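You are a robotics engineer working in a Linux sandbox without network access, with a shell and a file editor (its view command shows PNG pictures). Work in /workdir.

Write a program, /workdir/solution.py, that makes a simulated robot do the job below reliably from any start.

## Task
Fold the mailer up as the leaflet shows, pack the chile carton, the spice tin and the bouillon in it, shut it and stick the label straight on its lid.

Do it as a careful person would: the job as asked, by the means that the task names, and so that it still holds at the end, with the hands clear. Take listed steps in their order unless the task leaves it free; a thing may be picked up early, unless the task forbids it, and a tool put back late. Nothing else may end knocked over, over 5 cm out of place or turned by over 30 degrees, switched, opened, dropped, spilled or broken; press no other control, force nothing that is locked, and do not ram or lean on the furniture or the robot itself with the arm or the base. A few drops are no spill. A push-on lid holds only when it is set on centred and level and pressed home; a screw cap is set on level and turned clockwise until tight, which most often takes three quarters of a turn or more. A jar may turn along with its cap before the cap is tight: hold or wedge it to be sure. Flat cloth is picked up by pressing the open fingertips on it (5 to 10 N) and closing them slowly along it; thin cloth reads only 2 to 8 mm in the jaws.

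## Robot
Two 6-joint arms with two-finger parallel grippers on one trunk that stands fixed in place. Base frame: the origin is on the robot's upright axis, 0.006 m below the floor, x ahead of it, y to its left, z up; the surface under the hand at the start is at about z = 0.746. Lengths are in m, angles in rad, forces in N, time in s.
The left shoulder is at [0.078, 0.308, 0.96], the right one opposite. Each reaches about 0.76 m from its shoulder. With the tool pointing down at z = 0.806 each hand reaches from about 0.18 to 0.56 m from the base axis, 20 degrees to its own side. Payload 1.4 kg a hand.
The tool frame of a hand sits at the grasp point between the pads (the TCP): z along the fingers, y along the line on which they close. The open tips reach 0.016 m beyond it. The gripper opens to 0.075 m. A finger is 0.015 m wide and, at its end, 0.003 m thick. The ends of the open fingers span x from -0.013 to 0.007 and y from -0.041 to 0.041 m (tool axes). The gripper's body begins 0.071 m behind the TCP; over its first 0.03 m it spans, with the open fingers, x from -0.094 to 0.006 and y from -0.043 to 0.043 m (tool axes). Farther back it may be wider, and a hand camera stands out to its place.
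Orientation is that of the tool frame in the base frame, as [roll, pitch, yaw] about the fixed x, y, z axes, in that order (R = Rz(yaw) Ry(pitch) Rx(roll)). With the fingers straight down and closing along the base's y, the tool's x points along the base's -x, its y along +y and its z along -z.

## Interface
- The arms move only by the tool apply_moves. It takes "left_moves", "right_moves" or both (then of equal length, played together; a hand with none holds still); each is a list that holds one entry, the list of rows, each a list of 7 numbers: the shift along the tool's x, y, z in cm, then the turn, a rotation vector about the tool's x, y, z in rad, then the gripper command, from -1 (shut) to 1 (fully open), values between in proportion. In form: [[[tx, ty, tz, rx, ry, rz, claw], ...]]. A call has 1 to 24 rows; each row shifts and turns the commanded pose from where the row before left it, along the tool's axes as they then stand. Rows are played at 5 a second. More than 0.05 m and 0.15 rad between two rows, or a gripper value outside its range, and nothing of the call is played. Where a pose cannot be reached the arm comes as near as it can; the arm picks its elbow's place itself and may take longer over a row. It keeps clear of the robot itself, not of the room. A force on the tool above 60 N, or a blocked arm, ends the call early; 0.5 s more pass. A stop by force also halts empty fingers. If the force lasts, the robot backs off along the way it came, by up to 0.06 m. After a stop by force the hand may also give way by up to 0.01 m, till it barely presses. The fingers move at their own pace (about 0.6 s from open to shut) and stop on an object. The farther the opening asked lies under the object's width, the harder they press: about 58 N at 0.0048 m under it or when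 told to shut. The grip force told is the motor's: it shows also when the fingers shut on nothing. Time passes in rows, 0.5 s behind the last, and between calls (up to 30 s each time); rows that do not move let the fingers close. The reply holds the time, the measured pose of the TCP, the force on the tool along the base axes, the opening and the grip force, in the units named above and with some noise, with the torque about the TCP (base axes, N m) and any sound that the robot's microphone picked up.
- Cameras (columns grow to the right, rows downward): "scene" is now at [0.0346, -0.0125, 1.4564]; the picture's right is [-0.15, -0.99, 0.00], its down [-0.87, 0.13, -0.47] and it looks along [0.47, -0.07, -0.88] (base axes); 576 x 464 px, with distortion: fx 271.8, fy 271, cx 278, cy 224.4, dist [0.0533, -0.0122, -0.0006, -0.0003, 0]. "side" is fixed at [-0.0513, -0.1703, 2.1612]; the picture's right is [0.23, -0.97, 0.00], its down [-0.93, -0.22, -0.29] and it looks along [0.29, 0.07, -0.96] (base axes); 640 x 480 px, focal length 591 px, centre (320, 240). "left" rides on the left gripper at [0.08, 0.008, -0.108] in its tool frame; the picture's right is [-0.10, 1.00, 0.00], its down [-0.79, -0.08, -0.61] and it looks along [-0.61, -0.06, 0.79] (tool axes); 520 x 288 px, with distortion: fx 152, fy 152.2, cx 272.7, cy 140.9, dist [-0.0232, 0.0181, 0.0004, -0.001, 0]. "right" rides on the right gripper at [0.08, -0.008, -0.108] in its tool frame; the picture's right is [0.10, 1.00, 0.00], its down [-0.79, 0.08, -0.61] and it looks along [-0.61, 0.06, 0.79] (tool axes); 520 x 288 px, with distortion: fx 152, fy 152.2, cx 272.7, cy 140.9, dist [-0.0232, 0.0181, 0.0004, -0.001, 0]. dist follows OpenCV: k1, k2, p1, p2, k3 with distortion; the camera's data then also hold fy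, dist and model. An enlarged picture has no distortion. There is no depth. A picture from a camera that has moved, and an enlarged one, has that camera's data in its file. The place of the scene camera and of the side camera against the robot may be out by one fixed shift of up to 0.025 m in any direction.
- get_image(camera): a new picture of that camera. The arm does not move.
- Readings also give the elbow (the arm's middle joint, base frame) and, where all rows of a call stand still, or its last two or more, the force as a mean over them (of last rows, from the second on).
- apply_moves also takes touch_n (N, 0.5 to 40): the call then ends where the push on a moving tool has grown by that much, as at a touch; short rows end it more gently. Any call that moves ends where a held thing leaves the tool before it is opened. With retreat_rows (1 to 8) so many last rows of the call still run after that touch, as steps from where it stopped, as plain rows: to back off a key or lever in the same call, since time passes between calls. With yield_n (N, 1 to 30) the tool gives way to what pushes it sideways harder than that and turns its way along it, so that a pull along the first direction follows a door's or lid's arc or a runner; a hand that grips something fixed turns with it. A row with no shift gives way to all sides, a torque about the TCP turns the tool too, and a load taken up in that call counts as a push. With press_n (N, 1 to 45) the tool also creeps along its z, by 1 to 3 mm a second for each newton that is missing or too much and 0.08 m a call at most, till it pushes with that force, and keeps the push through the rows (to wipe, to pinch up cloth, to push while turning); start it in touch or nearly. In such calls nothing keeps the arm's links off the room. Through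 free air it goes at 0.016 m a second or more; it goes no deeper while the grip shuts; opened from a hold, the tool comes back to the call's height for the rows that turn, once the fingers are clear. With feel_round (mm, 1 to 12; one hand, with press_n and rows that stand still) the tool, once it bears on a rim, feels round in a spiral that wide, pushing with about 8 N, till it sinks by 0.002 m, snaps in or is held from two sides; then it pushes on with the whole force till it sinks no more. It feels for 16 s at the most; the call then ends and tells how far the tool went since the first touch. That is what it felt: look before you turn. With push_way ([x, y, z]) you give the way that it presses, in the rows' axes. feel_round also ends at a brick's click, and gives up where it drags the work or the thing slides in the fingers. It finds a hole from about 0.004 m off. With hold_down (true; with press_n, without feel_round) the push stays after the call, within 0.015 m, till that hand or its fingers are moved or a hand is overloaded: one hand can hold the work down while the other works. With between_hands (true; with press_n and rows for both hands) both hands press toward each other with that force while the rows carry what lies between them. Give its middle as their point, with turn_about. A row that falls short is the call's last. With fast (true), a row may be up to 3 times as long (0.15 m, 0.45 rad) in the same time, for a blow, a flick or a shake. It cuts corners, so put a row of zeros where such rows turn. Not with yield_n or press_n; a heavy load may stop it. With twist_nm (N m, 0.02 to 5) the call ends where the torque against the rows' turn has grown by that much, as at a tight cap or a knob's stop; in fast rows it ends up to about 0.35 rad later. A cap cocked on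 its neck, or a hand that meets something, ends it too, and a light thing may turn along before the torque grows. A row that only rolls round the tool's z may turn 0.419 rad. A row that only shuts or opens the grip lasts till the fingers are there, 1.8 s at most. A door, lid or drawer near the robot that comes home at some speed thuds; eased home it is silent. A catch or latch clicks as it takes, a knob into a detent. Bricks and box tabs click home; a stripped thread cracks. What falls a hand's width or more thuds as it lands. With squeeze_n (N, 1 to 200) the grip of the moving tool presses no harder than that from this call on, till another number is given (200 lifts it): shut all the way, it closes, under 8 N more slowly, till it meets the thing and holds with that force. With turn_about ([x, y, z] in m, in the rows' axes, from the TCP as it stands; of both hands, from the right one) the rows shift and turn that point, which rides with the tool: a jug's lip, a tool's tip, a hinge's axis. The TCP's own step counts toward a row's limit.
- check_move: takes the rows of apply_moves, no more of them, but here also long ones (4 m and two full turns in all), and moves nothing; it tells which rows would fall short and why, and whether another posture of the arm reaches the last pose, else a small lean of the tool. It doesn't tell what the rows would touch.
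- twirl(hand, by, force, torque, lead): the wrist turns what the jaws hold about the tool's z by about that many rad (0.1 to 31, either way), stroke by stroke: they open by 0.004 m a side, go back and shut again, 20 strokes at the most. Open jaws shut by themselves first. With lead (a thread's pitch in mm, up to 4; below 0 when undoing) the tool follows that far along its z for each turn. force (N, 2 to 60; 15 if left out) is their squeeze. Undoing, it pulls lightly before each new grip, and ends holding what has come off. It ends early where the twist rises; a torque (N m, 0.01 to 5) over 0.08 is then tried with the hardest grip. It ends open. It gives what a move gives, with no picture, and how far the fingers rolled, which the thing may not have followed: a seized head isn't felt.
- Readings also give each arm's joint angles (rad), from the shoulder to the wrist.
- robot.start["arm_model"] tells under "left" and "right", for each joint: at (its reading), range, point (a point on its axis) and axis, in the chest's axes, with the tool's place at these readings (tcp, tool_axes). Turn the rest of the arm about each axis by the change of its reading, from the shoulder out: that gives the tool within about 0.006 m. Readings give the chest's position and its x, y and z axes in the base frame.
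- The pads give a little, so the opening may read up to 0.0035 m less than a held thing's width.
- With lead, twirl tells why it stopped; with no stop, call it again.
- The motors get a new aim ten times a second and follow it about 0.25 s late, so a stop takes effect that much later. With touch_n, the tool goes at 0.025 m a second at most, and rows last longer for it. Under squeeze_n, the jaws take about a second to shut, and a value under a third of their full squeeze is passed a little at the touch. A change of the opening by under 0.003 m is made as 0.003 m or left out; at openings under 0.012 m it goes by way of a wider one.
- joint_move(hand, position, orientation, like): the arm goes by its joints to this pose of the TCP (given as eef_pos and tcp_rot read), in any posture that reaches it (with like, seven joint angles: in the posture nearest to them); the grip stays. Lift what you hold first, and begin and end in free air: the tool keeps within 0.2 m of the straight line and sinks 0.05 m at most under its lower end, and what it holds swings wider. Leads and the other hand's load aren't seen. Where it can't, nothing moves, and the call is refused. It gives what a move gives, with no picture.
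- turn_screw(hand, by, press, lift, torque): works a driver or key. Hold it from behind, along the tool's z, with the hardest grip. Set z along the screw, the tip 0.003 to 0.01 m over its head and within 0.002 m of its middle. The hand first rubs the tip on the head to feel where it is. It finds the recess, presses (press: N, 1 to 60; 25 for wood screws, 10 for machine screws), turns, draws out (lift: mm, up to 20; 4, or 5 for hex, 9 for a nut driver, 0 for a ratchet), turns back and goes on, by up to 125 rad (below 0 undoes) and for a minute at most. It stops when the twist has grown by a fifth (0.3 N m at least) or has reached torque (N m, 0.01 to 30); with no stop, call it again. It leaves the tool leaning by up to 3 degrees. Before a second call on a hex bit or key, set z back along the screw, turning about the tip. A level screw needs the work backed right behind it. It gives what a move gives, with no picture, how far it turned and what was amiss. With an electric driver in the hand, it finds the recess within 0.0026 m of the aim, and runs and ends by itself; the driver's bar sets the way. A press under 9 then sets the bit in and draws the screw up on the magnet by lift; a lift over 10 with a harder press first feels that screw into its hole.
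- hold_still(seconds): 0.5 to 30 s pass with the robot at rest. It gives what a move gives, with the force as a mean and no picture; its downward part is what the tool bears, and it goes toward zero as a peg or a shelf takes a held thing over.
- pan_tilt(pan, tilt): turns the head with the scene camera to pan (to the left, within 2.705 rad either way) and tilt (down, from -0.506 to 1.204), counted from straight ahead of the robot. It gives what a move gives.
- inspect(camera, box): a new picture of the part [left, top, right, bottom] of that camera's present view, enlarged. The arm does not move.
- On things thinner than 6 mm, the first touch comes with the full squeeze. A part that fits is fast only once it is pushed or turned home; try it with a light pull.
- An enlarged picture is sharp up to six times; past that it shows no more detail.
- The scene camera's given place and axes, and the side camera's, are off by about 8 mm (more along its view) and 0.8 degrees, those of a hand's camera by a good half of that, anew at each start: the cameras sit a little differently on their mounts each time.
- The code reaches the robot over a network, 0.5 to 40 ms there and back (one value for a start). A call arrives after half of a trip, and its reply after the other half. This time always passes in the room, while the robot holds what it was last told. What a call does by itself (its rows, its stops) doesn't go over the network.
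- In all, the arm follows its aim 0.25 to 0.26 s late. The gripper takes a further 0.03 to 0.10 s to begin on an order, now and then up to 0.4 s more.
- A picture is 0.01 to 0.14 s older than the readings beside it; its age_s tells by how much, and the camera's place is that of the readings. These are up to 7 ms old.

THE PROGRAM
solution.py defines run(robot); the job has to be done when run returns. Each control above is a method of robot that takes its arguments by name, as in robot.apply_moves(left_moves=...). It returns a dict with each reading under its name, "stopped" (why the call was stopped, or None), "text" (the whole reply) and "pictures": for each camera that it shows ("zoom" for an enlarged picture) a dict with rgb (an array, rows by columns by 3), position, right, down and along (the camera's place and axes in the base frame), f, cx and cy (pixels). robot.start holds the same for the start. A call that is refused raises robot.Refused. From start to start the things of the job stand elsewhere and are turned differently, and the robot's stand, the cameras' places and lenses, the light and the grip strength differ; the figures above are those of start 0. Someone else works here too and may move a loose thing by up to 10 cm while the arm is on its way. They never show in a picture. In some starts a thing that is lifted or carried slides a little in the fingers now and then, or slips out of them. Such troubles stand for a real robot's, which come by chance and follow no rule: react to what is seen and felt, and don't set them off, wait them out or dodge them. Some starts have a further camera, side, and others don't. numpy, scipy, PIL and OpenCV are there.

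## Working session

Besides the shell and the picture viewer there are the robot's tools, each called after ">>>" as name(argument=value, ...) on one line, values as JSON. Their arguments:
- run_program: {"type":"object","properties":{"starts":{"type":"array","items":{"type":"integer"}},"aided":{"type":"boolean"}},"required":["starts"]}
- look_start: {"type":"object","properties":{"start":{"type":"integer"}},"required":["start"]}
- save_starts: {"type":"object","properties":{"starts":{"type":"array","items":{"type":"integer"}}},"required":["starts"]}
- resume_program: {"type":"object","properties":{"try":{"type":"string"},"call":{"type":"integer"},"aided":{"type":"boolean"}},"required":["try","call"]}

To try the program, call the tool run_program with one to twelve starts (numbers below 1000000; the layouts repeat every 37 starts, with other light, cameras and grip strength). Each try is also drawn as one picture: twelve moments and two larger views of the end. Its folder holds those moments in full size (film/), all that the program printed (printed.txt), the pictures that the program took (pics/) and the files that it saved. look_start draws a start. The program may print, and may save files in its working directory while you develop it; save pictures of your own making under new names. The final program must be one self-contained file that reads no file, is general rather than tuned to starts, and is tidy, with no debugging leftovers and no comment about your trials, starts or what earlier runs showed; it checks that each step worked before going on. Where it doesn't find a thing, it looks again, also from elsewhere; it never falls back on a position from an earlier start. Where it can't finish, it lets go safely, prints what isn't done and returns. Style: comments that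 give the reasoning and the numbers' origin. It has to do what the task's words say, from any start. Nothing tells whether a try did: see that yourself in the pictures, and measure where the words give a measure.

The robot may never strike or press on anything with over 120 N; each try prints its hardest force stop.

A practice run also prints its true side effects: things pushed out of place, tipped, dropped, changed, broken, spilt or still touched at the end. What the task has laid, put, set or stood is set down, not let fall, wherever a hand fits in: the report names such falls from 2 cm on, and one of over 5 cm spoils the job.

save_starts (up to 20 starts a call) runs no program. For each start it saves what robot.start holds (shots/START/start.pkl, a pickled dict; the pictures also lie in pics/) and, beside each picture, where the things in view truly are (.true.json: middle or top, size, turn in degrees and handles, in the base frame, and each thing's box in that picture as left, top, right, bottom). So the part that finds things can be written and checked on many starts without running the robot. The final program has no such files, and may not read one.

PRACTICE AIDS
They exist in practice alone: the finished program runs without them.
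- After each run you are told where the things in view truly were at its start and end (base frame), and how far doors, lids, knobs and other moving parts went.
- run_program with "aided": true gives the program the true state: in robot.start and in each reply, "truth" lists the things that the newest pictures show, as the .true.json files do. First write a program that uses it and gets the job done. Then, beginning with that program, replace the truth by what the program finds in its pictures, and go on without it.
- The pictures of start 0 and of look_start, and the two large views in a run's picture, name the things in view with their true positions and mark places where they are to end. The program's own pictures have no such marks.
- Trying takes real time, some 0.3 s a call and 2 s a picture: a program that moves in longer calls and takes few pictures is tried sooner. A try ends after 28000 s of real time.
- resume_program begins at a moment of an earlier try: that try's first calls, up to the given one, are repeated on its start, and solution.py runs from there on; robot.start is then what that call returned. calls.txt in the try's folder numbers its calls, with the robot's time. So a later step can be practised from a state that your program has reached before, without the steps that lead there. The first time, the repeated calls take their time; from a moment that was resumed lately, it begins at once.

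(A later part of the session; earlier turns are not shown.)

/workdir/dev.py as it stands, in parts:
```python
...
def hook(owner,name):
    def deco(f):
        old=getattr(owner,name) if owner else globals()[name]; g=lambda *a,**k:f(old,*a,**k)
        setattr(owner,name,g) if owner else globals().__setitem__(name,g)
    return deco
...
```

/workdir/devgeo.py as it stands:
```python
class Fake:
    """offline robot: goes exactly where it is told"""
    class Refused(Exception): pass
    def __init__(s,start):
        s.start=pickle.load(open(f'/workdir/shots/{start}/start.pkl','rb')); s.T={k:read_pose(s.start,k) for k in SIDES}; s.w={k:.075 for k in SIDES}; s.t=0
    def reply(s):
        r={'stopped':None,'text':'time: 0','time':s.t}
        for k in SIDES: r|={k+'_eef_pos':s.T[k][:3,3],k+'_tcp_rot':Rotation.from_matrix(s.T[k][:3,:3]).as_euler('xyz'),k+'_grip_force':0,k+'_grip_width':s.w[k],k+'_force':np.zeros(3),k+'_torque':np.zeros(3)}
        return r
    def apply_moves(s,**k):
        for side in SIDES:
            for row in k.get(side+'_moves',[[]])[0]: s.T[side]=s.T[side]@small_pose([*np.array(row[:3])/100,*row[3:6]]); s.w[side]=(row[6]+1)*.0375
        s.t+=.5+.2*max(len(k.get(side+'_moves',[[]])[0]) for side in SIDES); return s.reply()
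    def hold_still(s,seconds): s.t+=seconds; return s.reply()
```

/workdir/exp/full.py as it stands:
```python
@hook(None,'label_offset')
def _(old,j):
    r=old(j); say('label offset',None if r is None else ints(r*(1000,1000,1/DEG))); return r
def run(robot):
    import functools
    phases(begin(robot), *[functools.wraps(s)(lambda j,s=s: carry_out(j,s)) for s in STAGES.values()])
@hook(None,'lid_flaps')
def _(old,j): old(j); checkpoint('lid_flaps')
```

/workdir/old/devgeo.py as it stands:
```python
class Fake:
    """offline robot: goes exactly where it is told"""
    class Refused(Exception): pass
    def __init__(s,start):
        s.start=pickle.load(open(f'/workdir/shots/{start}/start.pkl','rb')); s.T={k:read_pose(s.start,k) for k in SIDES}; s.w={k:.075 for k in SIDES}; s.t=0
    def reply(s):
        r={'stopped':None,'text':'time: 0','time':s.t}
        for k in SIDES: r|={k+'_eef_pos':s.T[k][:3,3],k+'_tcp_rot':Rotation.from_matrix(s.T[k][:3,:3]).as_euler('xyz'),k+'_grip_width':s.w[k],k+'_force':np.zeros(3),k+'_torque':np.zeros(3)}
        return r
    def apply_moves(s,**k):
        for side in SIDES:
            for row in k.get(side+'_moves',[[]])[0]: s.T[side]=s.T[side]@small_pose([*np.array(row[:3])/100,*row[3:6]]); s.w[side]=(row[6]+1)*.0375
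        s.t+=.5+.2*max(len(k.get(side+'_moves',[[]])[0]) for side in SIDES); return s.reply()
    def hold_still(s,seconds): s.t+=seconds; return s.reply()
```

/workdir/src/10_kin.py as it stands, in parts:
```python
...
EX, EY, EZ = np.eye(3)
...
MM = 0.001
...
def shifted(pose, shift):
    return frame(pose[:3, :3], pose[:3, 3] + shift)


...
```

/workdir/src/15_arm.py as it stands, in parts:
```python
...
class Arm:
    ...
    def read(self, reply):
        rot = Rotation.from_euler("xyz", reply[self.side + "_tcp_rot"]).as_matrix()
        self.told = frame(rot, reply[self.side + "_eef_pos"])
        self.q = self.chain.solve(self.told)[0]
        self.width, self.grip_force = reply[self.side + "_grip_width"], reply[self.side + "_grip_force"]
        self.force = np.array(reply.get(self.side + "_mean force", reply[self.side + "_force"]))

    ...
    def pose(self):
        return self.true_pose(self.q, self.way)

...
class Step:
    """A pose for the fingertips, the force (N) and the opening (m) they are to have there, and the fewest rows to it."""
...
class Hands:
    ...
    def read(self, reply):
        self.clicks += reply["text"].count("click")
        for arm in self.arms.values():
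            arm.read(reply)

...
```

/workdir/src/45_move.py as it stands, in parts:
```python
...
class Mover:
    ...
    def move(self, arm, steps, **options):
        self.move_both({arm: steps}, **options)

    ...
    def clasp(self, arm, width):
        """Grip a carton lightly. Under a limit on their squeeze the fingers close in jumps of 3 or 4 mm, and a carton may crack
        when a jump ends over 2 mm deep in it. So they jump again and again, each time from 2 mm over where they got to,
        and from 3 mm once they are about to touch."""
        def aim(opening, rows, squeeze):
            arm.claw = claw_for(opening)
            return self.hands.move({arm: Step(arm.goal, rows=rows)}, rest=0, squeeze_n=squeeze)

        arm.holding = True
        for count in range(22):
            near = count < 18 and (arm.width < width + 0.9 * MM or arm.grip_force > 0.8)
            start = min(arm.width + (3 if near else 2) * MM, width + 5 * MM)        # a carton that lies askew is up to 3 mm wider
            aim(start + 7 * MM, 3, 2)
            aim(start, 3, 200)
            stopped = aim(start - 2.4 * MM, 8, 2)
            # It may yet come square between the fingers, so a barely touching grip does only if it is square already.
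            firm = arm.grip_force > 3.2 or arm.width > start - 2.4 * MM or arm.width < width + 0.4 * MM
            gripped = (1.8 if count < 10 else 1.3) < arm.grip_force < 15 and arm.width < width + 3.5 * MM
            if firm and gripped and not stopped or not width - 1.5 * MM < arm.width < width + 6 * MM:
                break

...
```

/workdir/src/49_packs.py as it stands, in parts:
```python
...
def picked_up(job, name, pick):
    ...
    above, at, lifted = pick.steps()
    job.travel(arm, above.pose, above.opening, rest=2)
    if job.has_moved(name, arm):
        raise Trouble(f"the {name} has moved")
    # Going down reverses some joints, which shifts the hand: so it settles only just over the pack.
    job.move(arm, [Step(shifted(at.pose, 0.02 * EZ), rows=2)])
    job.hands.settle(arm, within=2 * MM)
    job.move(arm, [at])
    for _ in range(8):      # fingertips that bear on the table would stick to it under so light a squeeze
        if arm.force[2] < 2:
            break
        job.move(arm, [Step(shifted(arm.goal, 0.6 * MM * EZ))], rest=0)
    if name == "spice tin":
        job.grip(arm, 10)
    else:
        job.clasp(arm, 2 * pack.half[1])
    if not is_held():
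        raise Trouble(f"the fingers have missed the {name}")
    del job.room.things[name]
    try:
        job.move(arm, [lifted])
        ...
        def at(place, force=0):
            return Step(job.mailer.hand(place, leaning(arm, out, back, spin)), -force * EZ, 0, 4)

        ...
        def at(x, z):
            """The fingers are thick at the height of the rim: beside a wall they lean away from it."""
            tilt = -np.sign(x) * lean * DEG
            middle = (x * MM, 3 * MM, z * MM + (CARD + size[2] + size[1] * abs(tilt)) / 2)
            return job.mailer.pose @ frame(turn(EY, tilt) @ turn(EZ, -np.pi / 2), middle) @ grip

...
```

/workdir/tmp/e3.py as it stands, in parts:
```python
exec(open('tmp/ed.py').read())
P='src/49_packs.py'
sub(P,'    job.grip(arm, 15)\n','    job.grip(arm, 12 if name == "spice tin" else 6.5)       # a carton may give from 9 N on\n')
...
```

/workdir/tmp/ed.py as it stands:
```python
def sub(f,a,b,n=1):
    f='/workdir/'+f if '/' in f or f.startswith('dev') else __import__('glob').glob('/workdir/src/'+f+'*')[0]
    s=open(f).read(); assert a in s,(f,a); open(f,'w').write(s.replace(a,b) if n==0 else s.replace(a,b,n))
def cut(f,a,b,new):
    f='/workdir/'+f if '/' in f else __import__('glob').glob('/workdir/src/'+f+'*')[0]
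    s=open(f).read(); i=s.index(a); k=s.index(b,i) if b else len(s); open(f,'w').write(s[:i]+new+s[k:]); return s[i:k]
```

>>> run_program(starts=[91,82,73,55], aided=true)

```text
start 91: the program ran to its end; ended at 596 s after 415 calls; force stops 0; side effects: none; picture: runs/106_start91/film.png
truly, at the start (base frame, m): mailer middle [0.476, -0.032, 0.738], turned -47.0 degrees; chile carton middle [0.714, 0.323, 0.745], turned -65.0 degrees; mailer inside top [0.479, -0.029, 0.739], turned -47.0 degrees; spice tin middle [0.523, 0.316, 0.745], turned -147.0 degrees; bouillon middle [0.456, -0.498, 0.744], turned -79.0 degrees; label middle [0.365, -0.308, 0.811], turned -115.0 degrees; mailer front wall middle [0.405, -0.099, 0.738], turned to 0.0 degrees (shut 90.0, open 0.0); mailer left front ear middle [0.317, -0.004, 0.738], turned to -0.0 degrees (shut 90.0, open 0.0); label feeder middle [0.395, -0.322, 0.774], turned -115.0 degrees; mailer right front ear middle [0.495, -0.193, 0.738], turned to -0.0 degrees (shut 90.0, open 0.0); mailer left outer wall middle [0.384, 0.067, 0.738], turned to 0.0 degrees (shut 90.0, open 0.0); mailer left wall top middle [0.36, 0.092, 0.738], turned to 0.0 degrees (shut 90.0, open 0.0); mailer left inner wall middle [0.336, 0.117, 0.738], turned to 0.0 degrees (shut 90.0, open 0.0); mailer right outer wall middle [0.569, -0.13, 0.738], turned to 0.0 degrees (shut 90.0, open 0.0); mailer right wall top middle [0.593, -0.155, 0.738], turned to 0.0 degrees (shut 90.0, open 0.0); mailer back wall middle [0.548, 0.036, 0.738], turned to -0.0 degrees (shut 90.0, open 0.0)
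truly, at the end (base frame, m): mailer middle [0.476, -0.032, 0.738], turned -47.0 degrees; chile carton middle [0.714, 0.323, 0.745], turned -65.0 degrees; mailer inside top [0.479, -0.029, 0.739], turned -47.0 degrees; spice tin middle [0.523, 0.316, 0.745], turned -147.0 degrees; bouillon middle [0.456, -0.498, 0.744], turned -79.0 degrees; label middle [0.365, -0.308, 0.811], turned -115.0 degrees; label feeder middle [0.395, -0.322, 0.774], turned -115.0 degrees; mailer left inner wall middle [0.336, 0.117, 0.738], turned to 0.0 degrees (shut 90.0, open 0.0); mailer right front ear middle [0.495, -0.193, 0.738], turned to -0.0 degrees (shut 90.0, open 0.0); mailer left wall top middle [0.36, 0.092, 0.738], turned to 0.0 degrees (shut 90.0, open 0.0); mailer front wall middle [0.405, -0.099, 0.738], turned to 0.0 degrees (shut 90.0, open 0.0); mailer left back ear middle [0.458, 0.129, 0.738], turned to 0.0 degrees (shut 90.0, open 0.0); mailer left lid wing middle [0.54, 0.187, 0.738], turned to 0.0 degrees (shut 90.0, open 0.0); mailer left outer wall middle [0.384, 0.067, 0.738], turned to 0.0 degrees (shut 90.0, open 0.0); instruction leaflet middle [0.673, -0.438, 0.869], turned -107.0 degrees; mailer right outer wall middle [0.569, -0.13, 0.738], turned to 0.0 degrees (shut 90.0, open 0.0)
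truly, parts that move: mailer front wall turns from 90 (shut) to 0 (open) degrees: 0 at the start, 0 to 0 on the way, 0 at the end; mailer left front ear turns from 90 (shut) to 0 (open) degrees: -0 at the start, -0 to -0 on the way, -0 at the end; mailer right front ear turns from 90 (shut) to 0 (open) degrees: -0 at the start, -0 to -0 on the way, -0 at the end; mailer left outer wall turns from 90 (shut) to 0 (open) degrees: 0 at the start, 0 to 0 on the way, 0 at the end; mailer left wall top turns from 90 (shut) to 0 (open) degrees: 0 at the start, 0 to 0 on the way, 0 at the end; mailer left inner wall turns from 90 (shut) to 0 (open) degrees: 0 at the start, 0 to 0 on the way, 0 at the end; mailer right outer wall turns from 90 (shut) to 0 (open) degrees: 0 at the start, 0 to 0 on the way, 0 at the end; mailer right wall top turns from 90 (shut) to 0 (open) degrees: 0 at the start, 0 to 0 on the way, 0 at the end
bouillon ease f1 n0 z2 | 2:-0.5/2.8 8:-0.5/2.5 6:-0.6/3.6 7:-0.6/3.9 3:-0.4/2.1 8:-0.5/2.4 8:-0.5/2.9 3:-0.6/3.3 6:-0.4/2.1 19:-0.5/3.2 6:-0.5/2.3 15:-0.5/2.8

start 82: the program ran to its end; ended at 1171 s after 788 calls; force stops 0; side effects: none; picture: runs/106_start82/film.png
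truly, at the start (base frame, m): mailer middle [0.338, 0.047, 0.747], turned -93.0 degrees; chile carton middle [0.56, 0.256, 0.755], turned -10.0 degrees; mailer inside top [0.342, 0.047, 0.749], turned -93.0 degrees; spice tin middle [0.43, 0.361, 0.754], turned -42.0 degrees; bouillon middle [0.234, -0.297, 0.754], turned 14.0 degrees; label middle [0.494, -0.244, 0.821], turned -65.0 degrees; mailer right outer wall middle [0.331, -0.088, 0.747], turned to 0.0 degrees (shut 90.0, open 0.0); mailer right wall top middle [0.329, -0.123, 0.747], turned to 0.0 degrees (shut 90.0, open 0.0); mailer right inner wall middle [0.328, -0.157, 0.747], turned to 0.0 degrees (shut 90.0, open 0.0); mailer left outer wall middle [0.345, 0.182, 0.747], turned to 0.0 degrees (shut 90.0, open 0.0); mailer left front ear middle [0.248, 0.181, 0.747], turned to -0.0 degrees (shut 90.0, open 0.0); mailer right front ear middle [0.235, -0.078, 0.747], turned to -0.0 degrees (shut 90.0, open 0.0); mailer left wall top middle [0.346, 0.217, 0.747], turned to 0.0 degrees (shut 90.0, open 0.0); mailer front wall middle [0.24, 0.052, 0.747], turned to 0.0 degrees (shut 90.0, open 0.0); mailer right back ear middle [0.428, -0.087, 0.747], turned to 0.0 degrees (shut 90.0, open 0.0); mailer left inner wall middle [0.348, 0.251, 0.747], turned to 0.0 degrees (shut 90.0, open 0.0)
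truly, at the end (base frame, m): mailer middle [0.338, 0.047, 0.747], turned -93.0 degrees; chile carton middle [0.56, 0.256, 0.755], turned -9.0 degrees; mailer inside top [0.342, 0.047, 0.749], turned -93.0 degrees; spice tin middle [0.43, 0.361, 0.754], turned -42.0 degrees; bouillon middle [0.234, -0.298, 0.754], turned 15.0 degrees; label middle [0.494, -0.244, 0.821], turned -65.0 degrees; mailer left inner wall middle [0.348, 0.251, 0.747], turned to 0.0 degrees (shut 90.0, open 0.0); mailer left wall top middle [0.346, 0.217, 0.747], turned to 0.0 degrees (shut 90.0, open 0.0); mailer left outer wall middle [0.345, 0.182, 0.747], turned to 0.0 degrees (shut 90.0, open 0.0); mailer left front ear middle [0.248, 0.181, 0.747], turned to -0.0 degrees (shut 90.0, open 0.0); mailer right inner wall middle [0.328, -0.157, 0.747], turned to 0.0 degrees (shut 90.0, open 0.0); mailer left back ear middle [0.441, 0.172, 0.747], turned to 0.0 degrees (shut 90.0, open 0.0); mailer right wall top middle [0.329, -0.123, 0.747], turned to 0.0 degrees (shut 90.0, open 0.0); label feeder middle [0.524, -0.23, 0.783], turned -65.0 degrees; mailer right outer wall middle [0.331, -0.088, 0.747], turned to 0.0 degrees (shut 90.0, open 0.0); mailer right front ear middle [0.235, -0.078, 0.747], turned to -0.0 degrees (shut 90.0, open 0.0)
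truly, parts that move: mailer right outer wall turns from 90 (shut) to 0 (open) degrees: 0 at the start, 0 to 0 on the way, 0 at the end; mailer right wall top turns from 90 (shut) to 0 (open) degrees: 0 at the start, 0 to 0 on the way, 0 at the end; mailer right inner wall turns from 90 (shut) to 0 (open) degrees: 0 at the start, 0 to 0 on the way, 0 at the end; mailer left outer wall turns from 90 (shut) to 0 (open) degrees: 0 at the start, 0 to 0 on the way, 0 at the end; mailer left front ear turns from 90 (shut) to 0 (open) degrees: -0 at the start, -0 to -0 on the way, -0 at the end; mailer right front ear turns from 90 (shut) to 0 (open) degrees: -0 at the start, -0 to -0 on the way, -0 at the end; mailer left wall top turns from 90 (shut) to 0 (open) degrees: 0 at the start, 0 to 0 on the way, 0 at the end; mailer front wall turns from 90 (shut) to 0 (open) degrees: 0 at the start, 0 to 0 on the way, 0 at the end
bouillon ease f1 n0 z-1 | 6:-0.6/2.5 6:-0.4/2.7 17:-0.6/2.2 5:-0.6/3.3 3:-0.2/1.9 6:-0.6/2.2 6:-0.6/2.4 13:-0.6/2.4 13:-0.6/3.1 7:-0.6/2.8 9:-0.6/2.8 17:-0.6/2.6
chile carton ease f1 n0 z7 | 2:-0.6/2.4 6:-0.6/2.3 20:-1.0/3.5 13:-0.5/1.9 8:-0.8/2.9 10:-0.6/1.9 4:-0.5/2.2 7:-0.6/1.9 6:-0.6/2.7 5:-0.6/2.4 11:-0.8/3.1 7:-0.6/2.5

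start 73: the program ran to its end; ended at 837 s after 559 calls; force stops 0; side effects: none; picture: runs/106_start73/film.png
truly, at the start (base frame, m): mailer middle [0.363, 0.06, 0.742], turned -86.0 degrees; chile carton middle [0.309, 0.491, 0.75], turned 40.0 degrees; mailer inside top [0.367, 0.06, 0.744], turned -86.0 degrees; spice tin middle [0.334, 0.353, 0.749], turned -178.0 degrees; bouillon middle [0.344, -0.306, 0.749], turned -44.0 degrees; label middle [0.478, -0.368, 0.816], turned -69.0 degrees; mailer right front ear middle [0.276, -0.077, 0.742], turned to -0.0 degrees (shut 90.0, open 0.0); mailer left outer wall middle [0.353, 0.194, 0.742], turned to 0.0 degrees (shut 90.0, open 0.0); mailer left wall top middle [0.351, 0.229, 0.742], turned to 0.0 degrees (shut 90.0, open 0.0); mailer left inner wall middle [0.348, 0.263, 0.742], turned to 0.0 degrees (shut 90.0, open 0.0); mailer left front ear middle [0.257, 0.182, 0.742], turned to -0.0 degrees (shut 90.0, open 0.0); mailer right outer wall middle [0.373, -0.075, 0.742], turned to 0.0 degrees (shut 90.0, open 0.0); mailer right wall top middle [0.376, -0.11, 0.742], turned to 0.0 degrees (shut 90.0, open 0.0); mailer left back ear middle [0.45, 0.196, 0.742], turned to 0.0 degrees (shut 90.0, open 0.0); mailer front wall middle [0.266, 0.052, 0.742], turned to 0.0 degrees (shut 90.0, open 0.0); mailer right inner wall middle [0.378, -0.144, 0.742], turned to 0.0 degrees (shut 90.0, open 0.0)
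truly, at the end (base frame, m): mailer middle [0.363, 0.06, 0.742], turned -86.0 degrees; chile carton middle [0.311, 0.489, 0.75], turned 40.0 degrees; mailer inside top [0.367, 0.06, 0.744], turned -86.0 degrees; spice tin middle [0.334, 0.353, 0.749], turned -178.0 degrees; bouillon middle [0.352, -0.3, 0.749], turned -44.0 degrees; label middle [0.478, -0.368, 0.816], turned -69.0 degrees; mailer left inner wall middle [0.348, 0.263, 0.742], turned to 0.0 degrees (shut 90.0, open 0.0); mailer left wall top middle [0.351, 0.229, 0.742], turned to 0.0 degrees (shut 90.0, open 0.0); label feeder middle [0.509, -0.357, 0.778], turned -69.0 degrees; mailer left outer wall middle [0.353, 0.194, 0.742], turned to 0.0 degrees (shut 90.0, open 0.0); mailer left front ear middle [0.257, 0.182, 0.742], turned to -0.0 degrees (shut 90.0, open 0.0); mailer right inner wall middle [0.378, -0.144, 0.742], turned to 0.0 degrees (shut 90.0, open 0.0); mailer left back ear middle [0.45, 0.196, 0.742], turned to 0.0 degrees (shut 90.0, open 0.0); mailer right wall top middle [0.376, -0.11, 0.742], turned to 0.0 degrees (shut 90.0, open 0.0); mailer right front ear middle [0.276, -0.077, 0.742], turned to -0.0 degrees (shut 90.0, open 0.0); mailer right outer wall middle [0.373, -0.075, 0.742], turned to 0.0 degrees (shut 90.0, open 0.0)
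truly, parts that move: mailer right front ear turns from 90 (shut) to 0 (open) degrees: -0 at the start, -0 to -0 on the way, -0 at the end; mailer left outer wall turns from 90 (shut) to 0 (open) degrees: 0 at the start, 0 to 0 on the way, 0 at the end; mailer left wall top turns from 90 (shut) to 0 (open) degrees: 0 at the start, 0 to 0 on the way, 0 at the end; mailer left inner wall turns from 90 (shut) to 0 (open) degrees: 0 at the start, 0 to 0 on the way, 0 at the end; mailer left front ear turns from 90 (shut) to 0 (open) degrees: -0 at the start, -0 to -0 on the way, -0 at the end; mailer right outer wall turns from 90 (shut) to 0 (open) degrees: 0 at the start, 0 to 0 on the way, 0 at the end; mailer right wall top turns from 90 (shut) to 0 (open) degrees: 0 at the start, 0 to 0 on the way, 0 at the end; mailer left back ear turns from 90 (shut) to 0 (open) degrees: 0 at the start, 0 to 0 on the way, 0 at the end
bouillon ease f2 n0 z-2 | 4:3.3/1.9 4:-0.2/3.2 8:0.1/3.9 7:0.1/3.5 3:0.1/3.6 2:0.1/2.8 3:0.1/3.5 2:0.1/2.7 4:0.1/4.6 6:0.1/3.7 4:0.1/4.6 5:0.1/4.7
chile carton ease f4 n1 z-2 | 3:-0.4/3.0 5:-0.4/3.2 2:-0.4/2.5 3:-0.1/2.0 11:-0.4/2.7 5:-0.1/1.9 11:-0.4/3.1 7:-0.4/2.9 9:-0.4/3.8 4:-0.1/2.1 2:-0.4/3.4 17:-0.4/3.2

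start 55: the program ran to its end; ended at 796 s after 533 calls; force stops 0; side effects: none; picture: runs/106_start55/film.png
truly, at the start (base frame, m): mailer middle [0.347, -0.021, 0.737], turned -84.0 degrees; chile carton middle [0.549, 0.388, 0.745], turned -94.0 degrees; mailer inside top [0.351, -0.021, 0.739], turned -84.0 degrees; spice tin middle [0.448, 0.274, 0.744], turned -118.0 degrees; bouillon middle [0.464, -0.363, 0.744], turned 106.0 degrees; label middle [0.553, -0.284, 0.811], turned -57.0 degrees; mailer left outer wall middle [0.332, 0.113, 0.737], turned to 0.0 degrees (shut 90.0, open 0.0); mailer left wall top middle [0.329, 0.148, 0.737], turned to 0.0 degrees (shut 90.0, open 0.0); mailer left front ear middle [0.237, 0.097, 0.737], turned to -0.0 degrees (shut 90.0, open 0.0); mailer left inner wall middle [0.325, 0.182, 0.737], turned to 0.0 degrees (shut 90.0, open 0.0); mailer left back ear middle [0.429, 0.118, 0.737], turned to 0.0 degrees (shut 90.0, open 0.0); mailer right front ear middle [0.265, -0.161, 0.737], turned to -0.0 degrees (shut 90.0, open 0.0); mailer right outer wall middle [0.362, -0.156, 0.737], turned to 0.0 degrees (shut 90.0, open 0.0); mailer right wall top middle [0.366, -0.19, 0.737], turned to 0.0 degrees (shut 90.0, open 0.0); mailer front wall middle [0.25, -0.032, 0.737], turned to 0.0 degrees (shut 90.0, open 0.0); mailer right inner wall middle [0.37, -0.224, 0.737], turned to 0.0 degrees (shut 90.0, open 0.0)
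truly, at the end (base frame, m): mailer middle [0.347, -0.021, 0.737], turned -84.0 degrees; chile carton middle [0.55, 0.389, 0.745], turned -94.0 degrees; mailer inside top [0.351, -0.021, 0.739], turned -84.0 degrees; spice tin middle [0.448, 0.274, 0.744], turned -118.0 degrees; bouillon middle [0.464, -0.364, 0.744], turned 106.0 degrees; label middle [0.553, -0.284, 0.811], turned -57.0 degrees; mailer right inner wall middle [0.37, -0.224, 0.737], turned to 0.0 degrees (shut 90.0, open 0.0); mailer left inner wall middle [0.325, 0.182, 0.737], turned to 0.0 degrees (shut 90.0, open 0.0); mailer right wall top middle [0.366, -0.19, 0.737], turned to 0.0 degrees (shut 90.0, open 0.0); mailer right front ear middle [0.265, -0.161, 0.737], turned to -0.0 degrees (shut 90.0, open 0.0); mailer left wall top middle [0.329, 0.148, 0.737], turned to 0.0 degrees (shut 90.0, open 0.0); mailer right outer wall middle [0.362, -0.156, 0.737], turned to 0.0 degrees (shut 90.0, open 0.0); mailer left outer wall middle [0.332, 0.113, 0.737], turned to 0.0 degrees (shut 90.0, open 0.0); mailer left front ear middle [0.237, 0.097, 0.737], turned to -0.0 degrees (shut 90.0, open 0.0); mailer right back ear middle [0.458, -0.14, 0.737], turned to 0.0 degrees (shut 90.0, open 0.0); mailer left back ear middle [0.429, 0.118, 0.737], turned to 0.0 degrees (shut 90.0, open 0.0)
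truly, parts that move: mailer left outer wall turns from 90 (shut) to 0 (open) degrees: 0 at the start, 0 to 0 on the way, 0 at the end; mailer left wall top turns from 90 (shut) to 0 (open) degrees: 0 at the start, 0 to 0 on the way, 0 at the end; mailer left front ear turns from 90 (shut) to 0 (open) degrees: -0 at the start, -0 to -0 on the way, -0 at the end; mailer left inner wall turns from 90 (shut) to 0 (open) degrees: 0 at the start, 0 to 0 on the way, 0 at the end; mailer left back ear turns from 90 (shut) to 0 (open) degrees: 0 at the start, 0 to 0 on the way, 0 at the end; mailer right front ear turns from 90 (shut) to 0 (open) degrees: -0 at the start, -0 to -0 on the way, -0 at the end; mailer right outer wall turns from 90 (shut) to 0 (open) degrees: 0 at the start, 0 to 0 on the way, 0 at the end; mailer right wall top turns from 90 (shut) to 0 (open) degrees: 0 at the start, 0 to 0 on the way, 0 at the end
bouillon ease f1 n0 z2 | 3:-0.2/3.7 3:-0.2/4.5 3:0.0/1.9 3:-0.2/3.9 8:-0.2/3.9 7:-0.2/4.1 4:-0.2/3.9 9:-0.2/3.5 4:-0.2/4.3 5:0.0/1.9 10:-0.2/4.2 7:-0.2/4.1
chile carton ease f1 n0 z0 | 4:-0.3/4.3 6:-0.3/4.4 3:-0.3/2.9 6:-0.3/3.7 5:-0.3/3.5 5:-0.3/3.5 5:-0.3/3.9 3:-0.3/4.3 5:-0.3/4.0 5:-0.3/3.9 4:-0.3/4.4 4:-0.3/4.2
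```

```bash
cd /workdir; grep -h "^rounds" runs/106_start82/log.txt | cut -c8-150 | sed -n '1,4p;14,16p'; grep -h "^rounds" runs/106_start73/log.txt | cut -c8-150 | sed -n '1,3p'; grep -h "^rounds" runs/106_start91/log.txt | cut -c8-150 | sed -n '2p;10p'; grep -B6 -m1 "^rounds chile" runs/106_start82/log.txt | cut -c1-100;  grep -A7 -m1 "^bouillon ease" runs/106_start82/log.txt | cut -c1-100
```

```text
bouillon 2.0 1.0 0.1/0.9 0.1 0.1 -0.6/2.5
bouillon 0.6 0.1 0.1 0.1 0.1 -0.4/2.7
bouillon 1.7 0.6 -0.2/1.4 -0.1 0.1 0.1 0.1 0.1 0.1 0.1 0.1 0.1 0.1 0.1 0.1 0.1 -0.6/2.2
bouillon 1.5 0.6 0.6 -0.2/1.7 -0.6/3.3
chile carton 2.2 0.3 -0.5/1.3 -0.3/0.7 -0.2/0.7 -0.6/2.3
chile carton 2.2 1.3 0.3 0.3 0.3 0.3 0.3 0.3 0.3 0.3 0.3 0.3 0.3 0.3 0.3 0.3 0.3 0.3 -0.5/1.3 -1.0/3.5
chile carton 1.1 0.2 0.2 0.2 0.2 0.2 0.2 0.2 0.2 0.2 0.2 0.2 -0.5/1.9
bouillon 1.3/1.5 0.4 0.1/0.8 3.3/1.9
bouillon 1.6 0.4 0.4 -0.2/3.2
bouillon 1.3/0.7 0.4/0.9 0.4/1.4 0.4/1.4 0.4 0.4/1.5 0.4/1.9 0.1/3.9
bouillon 0.5 0.5 -0.2/1.2 -0.1/0.8 0.1/0.9 0.1 0.1 -0.5/2.5
bouillon 1.6 0.6 0.6 0.6 0.6 0.6 0.6 0.6 0.6 -0.2/1.1 0.1/0.9 0.1 0.1/0.8 0.1 0.1 0.1 0.1 0.1 -0.5/3.2
466 l-220,212,4 e0,2,4 f0,0,1 |
467 l-220,212,4 e0,2,4 f0,0,1 |
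468 l-220,212,4 e0,2,4 f0,0,1 |
469 l-220,212,4 e0,2,4 f0,0,1 |
470 l-220,212,4 e0,2,4 f0,0,1 |
471 l-220,212,4 e-1,3,4 f0,0,1 w51.4/2 | CAR560,256,755/-9/0
rounds chile carton 1.0 -0.6/2.4
bouillon ease f1 n0 z-1 | 6:-0.6/2.5 6:-0.4/2.7 17:-0.6/2.2 5:-0.6/3.3 3:-0.2/1.9 6:-0.6/2.2 6:-0.6/
456 r350,-86,34 e0,7,0 f0,0,-1 |
458 recheck chile carton None True 0.98 err 1,0,0/1
460 recheck chile carton left True 0.99 err 0,1,0/0
461 l-220,212,24 e0,0,-3 f-1,0,1 |
465 l-220,212,4 e0,4,7 f0,0,1 |
466 l-220,212,4 e0,2,4 f0,0,1 |
467 l-220,212,4 e0,2,4 f0,0,1 |
```

```bash
cd /workdir && python3 - <<'E'
exec(open('tmp/ed.py').read())
sub('45',"< 15 and arm.width < width + 3.5 * MM","< 15 and arm.width < start - 1.5 * MM")
sub('src/49_packs.py','''    for _ in range(8):      # fingertips that bear on the table would stick to it under so light a squeeze
        if arm.force[2] < 2:
            break
        job.move(arm, [Step(shifted(arm.goal, 0.6 * MM * EZ))], rest=0)
''','''    for _ in range(8):      # the fingertips are to be low, but if they bore on the table they would stick to it under so light a squeeze
        if arm.force[2] > 1.8:
            job.move(arm, [Step(shifted(arm.goal, 0.6 * MM * EZ))], rest=0)
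        elif arm.pose[2, 3] > at.pose[2, 3] + 4 * MM:
            job.move(arm, [Step(shifted(arm.goal, -2 * MM * EZ))], rest=0)
''')
E
./mk exp/full.py; S=1 W=100 timeout 280 ./dry "[4]" "[boxed,packing]" 2>&1 | tail -4 | cut -c1-150
```

```text
4 place 41,-2,-88; at 41,-2,-88; FAIL the chile carton has stayed behind @packing/put_in/picked_up 3
```

```bash
cd /workdir && cat dry; grep -n "grip_force\|clasp\|def grip" tmp/hdr.py tmp/dry*.py exp/dry*.py 2>/dev/null | cut -c1-220; sed -n '/^def picked_up/,/^def bare/p' src/49_packs.py | sed -n 10,36p
```

```text
#!/bin/bash
# ./dry "list of layouts" "[phases]" : offline dry run on two cores
python3 tmp/dry.py "list($1)[0::2]" "$2" > tmp/d0.txt 2>&1 & python3 tmp/dry.py "list($1)[1::2]" "$2" > tmp/d1.txt 2>&1; wait; cat tmp/d0.txt tmp/d1.txt | sort -n -s -k1,1 | cut -c1-${W:-250}
tmp/hdr.py:31:def _clasp(s,arm,w): arm.holding=True; arm.width=.049; arm.grip_force=4
tmp/hdr.py:32:Mover.clasp=_clasp
tmp/hdr.py:34:def _(old,s,arm,force): return _clasp(s,arm,.048) if force==10 else old(s,arm,force)
        raise Trouble(f"the {name} has moved")
    # Going down reverses some joints, which shifts the hand: so it settles only just over the pack.
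    job.move(arm, [Step(shifted(at.pose, 0.02 * EZ), rows=2)])
    job.hands.settle(arm, within=2 * MM)
    job.move(arm, [at])
    for _ in range(8):      # the fingertips are to be low, but if they bore on the table they would stick to it under so light a squeeze
        if arm.force[2] > 1.8:
            job.move(arm, [Step(shifted(arm.goal, 0.6 * MM * EZ))], rest=0)
        elif arm.pose[2, 3] > at.pose[2, 3] + 4 * MM:
            job.move(arm, [Step(shifted(arm.goal, -2 * MM * EZ))], rest=0)
    if name == "spice tin":
        job.grip(arm, 10)
    else:
        job.clasp(arm, 2 * pack.half[1])
    if not is_held():
        raise Trouble(f"the fingers have missed the {name}")
    del job.room.things[name]
    try:
        job.move(arm, [lifted])
        if arm.grip_force < 0.7:
            raise Trouble(f"the {name} has stayed behind")
        arm.load = carry(inverse(at.pose) @ pack.pose, np.sign(BALL) * (pack.half + 6 * MM))
        yield pack_grip(pack, pick.settings["back"], pick.settings["skew"])
    except Trouble:
        job.hands.move({arm: Step(arm.goal, rows=5)})
        if is_held() and arm.pose[2, 3] > at.pose[2, 3] + 0.01:
            job.travel(arm, above.pose)
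```

```bash
cd /workdir && cat >> tmp/hdr.py <<'E'
@hook(Arm,'read')
def _(old,s,r):
    old(s,r)
    if s.holding: s.grip_force=4
E
S=1 W=100 timeout 280 ./dry "[4]" "[boxed,packing]" 2>&1 | tail -2 | cut -c1-150; ./mk exp/full.py
```

```text
4 place 41,-2,-88; at 41,-2,-88; pack_lowering l Lt:9 Li:11 Lfe:4; pack_lowering l lid:7; aside b 29
```

>>> run_program(starts=[101,102,103,104,105,106,107,108,109,110,111,112], aided=true)

```text
start 101: the program ran to its end; ended at 1615 s after 827 calls; force stops 0; side effects: none; picture: runs/107_start101/film.png
truly, at the start (base frame, m): mailer middle [0.272, 0.034, 0.74], turned -79.0 degrees; chile carton middle [0.382, 0.287, 0.747], turned -136.0 degrees; mailer inside top [0.276, 0.035, 0.741], turned -79.0 degrees; spice tin middle [0.254, 0.35, 0.747], turned -120.0 degrees; bouillon middle [0.306, -0.375, 0.746], turned 141.0 degrees; label middle [0.497, -0.35, 0.813], turned -113.0 degrees; mailer left back ear middle [0.343, 0.18, 0.74], turned to 0.0 degrees (shut 90.0, open 0.0); mailer back wall middle [0.369, 0.053, 0.74], turned to -0.0 degrees (shut 90.0, open 0.0); mailer left outer wall middle [0.247, 0.167, 0.74], turned to 0.0 degrees (shut 90.0, open 0.0); mailer left wall top middle [0.241, 0.201, 0.74], turned to 0.0 degrees (shut 90.0, open 0.0); mailer right wall top middle [0.304, -0.133, 0.74], turned to 0.0 degrees (shut 90.0, open 0.0); mailer right outer wall middle [0.297, -0.098, 0.74], turned to 0.0 degrees (shut 90.0, open 0.0); mailer left lid wing middle [0.443, 0.184, 0.74], turned to 0.0 degrees (shut 90.0, open 0.0); mailer right inner wall middle [0.31, -0.166, 0.74], turned to 0.0 degrees (shut 90.0, open 0.0); mailer left inner wall middle [0.234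, 0.235, 0.74], turned to 0.0 degrees (shut 90.0, open 0.0); mailer lid middle [0.463, 0.071, 0.74], turned to -0.0 degrees (shut 90.0, open 0.0)
truly, at the end (base frame, m): mailer middle [0.375, -0.014, 0.74], turned -94.0 degrees; chile carton middle [0.386, 0.036, 0.75], turned 174.0 degrees; mailer inside top [0.379, -0.015, 0.741], turned -94.0 degrees; spice tin middle [0.387, -0.017, 0.75], turned 174.0 degrees; bouillon middle [0.38, -0.072, 0.749], turned 177.0 degrees; label middle [0.377, -0.036, 0.802], turned -93.0 degrees; label feeder middle [0.527, -0.363, 0.776], turned -113.0 degrees; mailer right wall top middle [0.369, -0.114, 0.803], turned to 79.4 degrees (shut 90.0, open 0.0); mailer left wall top middle [0.381, 0.086, 0.803], turned to 82.4 degrees (shut 90.0, open 0.0); mailer right outer wall middle [0.369, -0.118, 0.771], turned to 89.7 degrees (shut 90.0, open 0.0); mailer left front ear middle [0.345, 0.088, 0.77], turned to 89.6 degrees (shut 90.0, open 0.0); mailer right inner wall middle [0.369, -0.11, 0.773], turned to 99.9 degrees (shut 90.0, open 0.0); mailer left outer wall middle [0.381, 0.089, 0.771], turned to 89.6 degrees (shut 90.0, open 0.0); mailer right lid wing middle [0.369, -0.106, 0.777], turned to 90.3 degrees (shut 90.0, open 0.0); mailer left inner wall middle [0.381, 0.082, 0.773], turned to 96.9 degrees (shut 90.0, open 0.0); mailer left lid wing middle [0.381, 0.078, 0.777], turned to 89.1 degrees (shut 90.0, open 0.0)
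truly, parts that move: mailer left back ear turns from 90 (shut) to 0 (open) degrees: 0 at the start, -20.1 to 154.2 on the way, 89.6 at the end; mailer back wall turns from 90 (shut) to 0 (open) degrees: -0 at the start, -0 to 144.9 on the way, 90.7 at the end; mailer left outer wall turns from 90 (shut) to 0 (open) degrees: 0 at the start, 0 to 90.4 on the way, 89.6 at the end; mailer left wall top turns from 90 (shut) to 0 (open) degrees: 0 at the start, 0 to 99.3 on the way, 82.4 at the end; mailer right wall top turns from 90 (shut) to 0 (open) degrees: 0 at the start, 0 to 98.7 on the way, 79.4 at the end; mailer right outer wall turns from 90 (shut) to 0 (open) degrees: 0 at the start, -0.1 to 90.5 on the way, 89.7 at the end; mailer left lid wing turns from 90 (shut) to 0 (open) degrees: 0 at the start, 0 to 148.5 on the way, 89.1 at the end; mailer right inner wall turns from 90 (shut) to 0 (open) degrees: 0 at the start, 0 to 110.4 on the way, 99.9 at the end

start 102: the program ran to its end; ended at 1541 s after 794 calls; force stops 0; side effects: none; picture: runs/107_start102/film.png
truly, at the start (base frame, m): mailer middle [0.306, -0.034, 0.732], turned -51.0 degrees; chile carton middle [0.315, 0.368, 0.739], turned 85.0 degrees; mailer inside top [0.309, -0.031, 0.733], turned -51.0 degrees; spice tin middle [0.229, 0.258, 0.739], turned 162.0 degrees; bouillon middle [0.24, -0.261, 0.738], turned -97.0 degrees; label middle [0.425, -0.355, 0.806], turned -48.0 degrees; mailer right outer wall middle [0.391, -0.139, 0.732], turned to 0.0 degrees (shut 90.0, open 0.0); mailer right front ear middle [0.312, -0.196, 0.732], turned to -0.0 degrees (shut 90.0, open 0.0); mailer right wall top middle [0.413, -0.166, 0.732], turned to 0.0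 degrees (shut 90.0, open 0.0); mailer right inner wall middle [0.434, -0.193, 0.732], turned to 0.0 degrees (shut 90.0, open 0.0); mailer right back ear middle [0.463, -0.074, 0.732], turned to 0.0 degrees (shut 90.0, open 0.0); mailer front wall middle [0.23, -0.095, 0.732], turned to 0.0 degrees (shut 90.0, open 0.0); label feeder middle [0.449, -0.333, 0.768], turned -48.0 degrees; mailer left back ear middle [0.3, 0.128, 0.732], turned to 0.0 degrees (shut 90.0, open 0.0); mailer left lid wing middle [0.386, 0.179, 0.732], turned to 0.0 degrees (shut 90.0, open 0.0); mailer left outer wall middle [0.222, 0.071, 0.732], turned to 0.0 degrees (shut 90.0, open 0.0)
truly, at the end (base frame, m): mailer middle [0.371, -0.004, 0.732], turned -78.0 degrees; chile carton middle [0.366, 0.047, 0.742], turned 11.0 degrees; mailer inside top [0.375, -0.003, 0.733], turned -78.0 degrees; spice tin middle [0.377, -0.003, 0.742], turned -168.0 degrees; bouillon middle [0.388, -0.056, 0.741], turned -169.0 degrees; label middle [0.376, -0.028, 0.794], turned -76.0 degrees; label feeder middle [0.449, -0.333, 0.768], turned -48.0 degrees; mailer right wall top middle [0.392, -0.102, 0.796], turned to 80.5 degrees (shut 90.0, open 0.0); mailer left wall top middle [0.351, 0.094, 0.795], turned to 82.4 degrees (shut 90.0, open 0.0); mailer right outer wall middle [0.392, -0.105, 0.764], turned to 89.6 degrees (shut 90.0, open 0.0); mailer right inner wall middle [0.391, -0.098, 0.765], turned to 98.7 degrees (shut 90.0, open 0.0); mailer right lid wing middle [0.39, -0.094, 0.769], turned to 90.1 degrees (shut 90.0, open 0.0); mailer left outer wall middle [0.351, 0.097, 0.764], turned to 89.6 degrees (shut 90.0, open 0.0); mailer left inner wall middle [0.352, 0.09, 0.765], turned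 to 96.9 degrees (shut 90.0, open 0.0); mailer left back ear middle [0.387, 0.101, 0.762], turned to 89.6 degrees (shut 90.0, open 0.0); mailer left front ear middle [0.315, 0.087, 0.763], turned to 89.6 degrees (shut 90.0, open 0.0)
truly, parts that move: mailer right outer wall turns from 90 (shut) to 0 (open) degrees: 0 at the start, -0.1 to 90.4 on the way, 89.6 at the end; mailer right front ear turns from 90 (shut) to 0 (open) degrees: -0 at the start, -26.4 to 156.4 on the way, 89.6 at the end; mailer right wall top turns from 90 (shut) to 0 (open) degrees: 0 at the start, 0 to 98.2 on the way, 80.5 at the end; mailer right inner wall turns from 90 (shut) to 0 (open) degrees: 0 at the start, 0 to 108.9 on the way, 98.7 at the end; mailer right back ear turns from 90 (shut) to 0 (open) degrees: 0 at the start, -22.2 to 147.9 on the way, 89.6 at the end; mailer front wall turns from 90 (shut) to 0 (open) degrees: 0 at the start, 0 to 145.8 on the way, 89.3 at the end; mailer left back ear turns from 90 (shut) to 0 (open) degrees: 0 at the start, -22.2 to 153.6 on the way, 89.6 at the end; mailer left lid wing turns from 90 (shut) to 0 (open) degrees: 0 at the start, 0 to 153 on the way, 90.5 at the end

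start 103: the program ran to its end; ended at 1917 s after 1007 calls; force stops 0; side effects: none; picture: runs/107_start103/film.png
truly, at the start (base frame, m): mailer middle [0.34, 0.146, 0.749], turned -108.0 degrees; chile carton middle [0.553, 0.369, 0.757], turned 168.0 degrees; mailer inside top [0.344, 0.144, 0.751], turned -108.0 degrees; spice tin middle [0.208, 0.477, 0.756], turned 72.0 degrees; bouillon middle [0.277, -0.385, 0.756], turned 140.0 degrees; label middle [0.497, -0.288, 0.823], turned -67.0 degrees; mailer left front ear middle [0.287, 0.298, 0.749], turned to -0.0 degrees (shut 90.0, open 0.0); mailer left outer wall middle [0.381, 0.274, 0.749], turned to 0.0 degrees (shut 90.0, open 0.0); mailer front wall middle [0.247, 0.175, 0.749], turned to 0.0 degrees (shut 90.0, open 0.0); mailer left wall top middle [0.392, 0.308, 0.749], turned to 0.0 degrees (shut 90.0, open 0.0); mailer left inner wall middle [0.402, 0.34, 0.749], turned to 0.0 degrees (shut 90.0, open 0.0); mailer left back ear middle [0.472, 0.24, 0.749], turned to 0.0 degrees (shut 90.0, open 0.0); mailer back wall middle [0.434, 0.116, 0.749], turned to -0.0 degrees (shut 90.0, open 0.0); label feeder middle [0.528, -0.275, 0.785], turned -67.0 degrees; mailer right front ear middle [0.209, 0.051, 0.749], turned to -0.0 degrees (shut 90.0, open 0.0); mailer right outer wall middle [0.3, 0.017, 0.749], turned to 0.0 degrees (shut 90.0, open 0.0)
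truly, at the end (base frame, m): mailer middle [0.406, 0.005, 0.749], turned -92.0 degrees; chile carton middle [0.415, 0.056, 0.76], turned 178.0 degrees; mailer inside top [0.41, 0.005, 0.751], turned -92.0 degrees; spice tin middle [0.418, 0.003, 0.759], turned -6.0 degrees; bouillon middle [0.409, -0.06, 0.759], turned 177.0 degrees; label middle [0.404, -0.017, 0.812], turned -92.0 degrees; label feeder middle [0.528, -0.275, 0.785], turned -67.0 degrees; mailer right wall top middle [0.402, -0.095, 0.813], turned to 79.6 degrees (shut 90.0, open 0.0); mailer left wall top middle [0.409, 0.105, 0.813], turned to 80.5 degrees (shut 90.0, open 0.0); mailer left front ear middle [0.372, 0.106, 0.78], turned to 89.6 degrees (shut 90.0, open 0.0); mailer right front ear middle [0.365, -0.094, 0.78], turned to 89.6 degrees (shut 90.0, open 0.0); mailer right outer wall middle [0.402, -0.099, 0.781], turned to 89.7 degrees (shut 90.0, open 0.0); mailer left outer wall middle [0.409, 0.108, 0.781], turned to 89.6 degrees (shut 90.0, open 0.0); mailer right inner wall middle [0.402, -0.092, 0.782], turned to 99.6 degrees (shut 90.0, open 0.0); mailer right lid wing middle [0.402, -0.087, 0.786], turned to 89.5 degrees (shut 90.0, open 0.0); mailer left inner wall middle [0.409, 0.101, 0.782], turned to 98.7 degrees (shut 90.0, open 0.0)
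truly, parts that move: mailer left front ear turns from 90 (shut) to 0 (open) degrees: -0 at the start, -24.1 to 159.9 on the way, 89.6 at the end; mailer left outer wall turns from 90 (shut) to 0 (open) degrees: 0 at the start, -0.2 to 90.4 on the way, 89.6 at the end; mailer front wall turns from 90 (shut) to 0 (open) degrees: 0 at the start, 0 to 145 on the way, 89.3 at the end; mailer left wall top turns from 90 (shut) to 0 (open) degrees: 0 at the start, 0 to 98.2 on the way, 80.5 at the end; mailer left inner wall turns from 90 (shut) to 0 (open) degrees: 0 at the start, 0 to 109.9 on the way, 98.7 at the end; mailer left back ear turns from 90 (shut) to 0 (open) degrees: 0 at the start, -6.9 to 156.2 on the way, 89.6 at the end; mailer back wall turns from 90 (shut) to 0 (open) degrees: -0 at the start, -0 to 139.3 on the way, 91.1 at the end; mailer right front ear turns from 90 (shut) to 0 (open) degrees: -0 at the start, -24.1 to 158.6 on the way, 89.6 at the end

start 104: the program ran to its end; ended at 1430 s after 782 calls; force stops 0; side effects: none; picture: runs/107_start104/film.png
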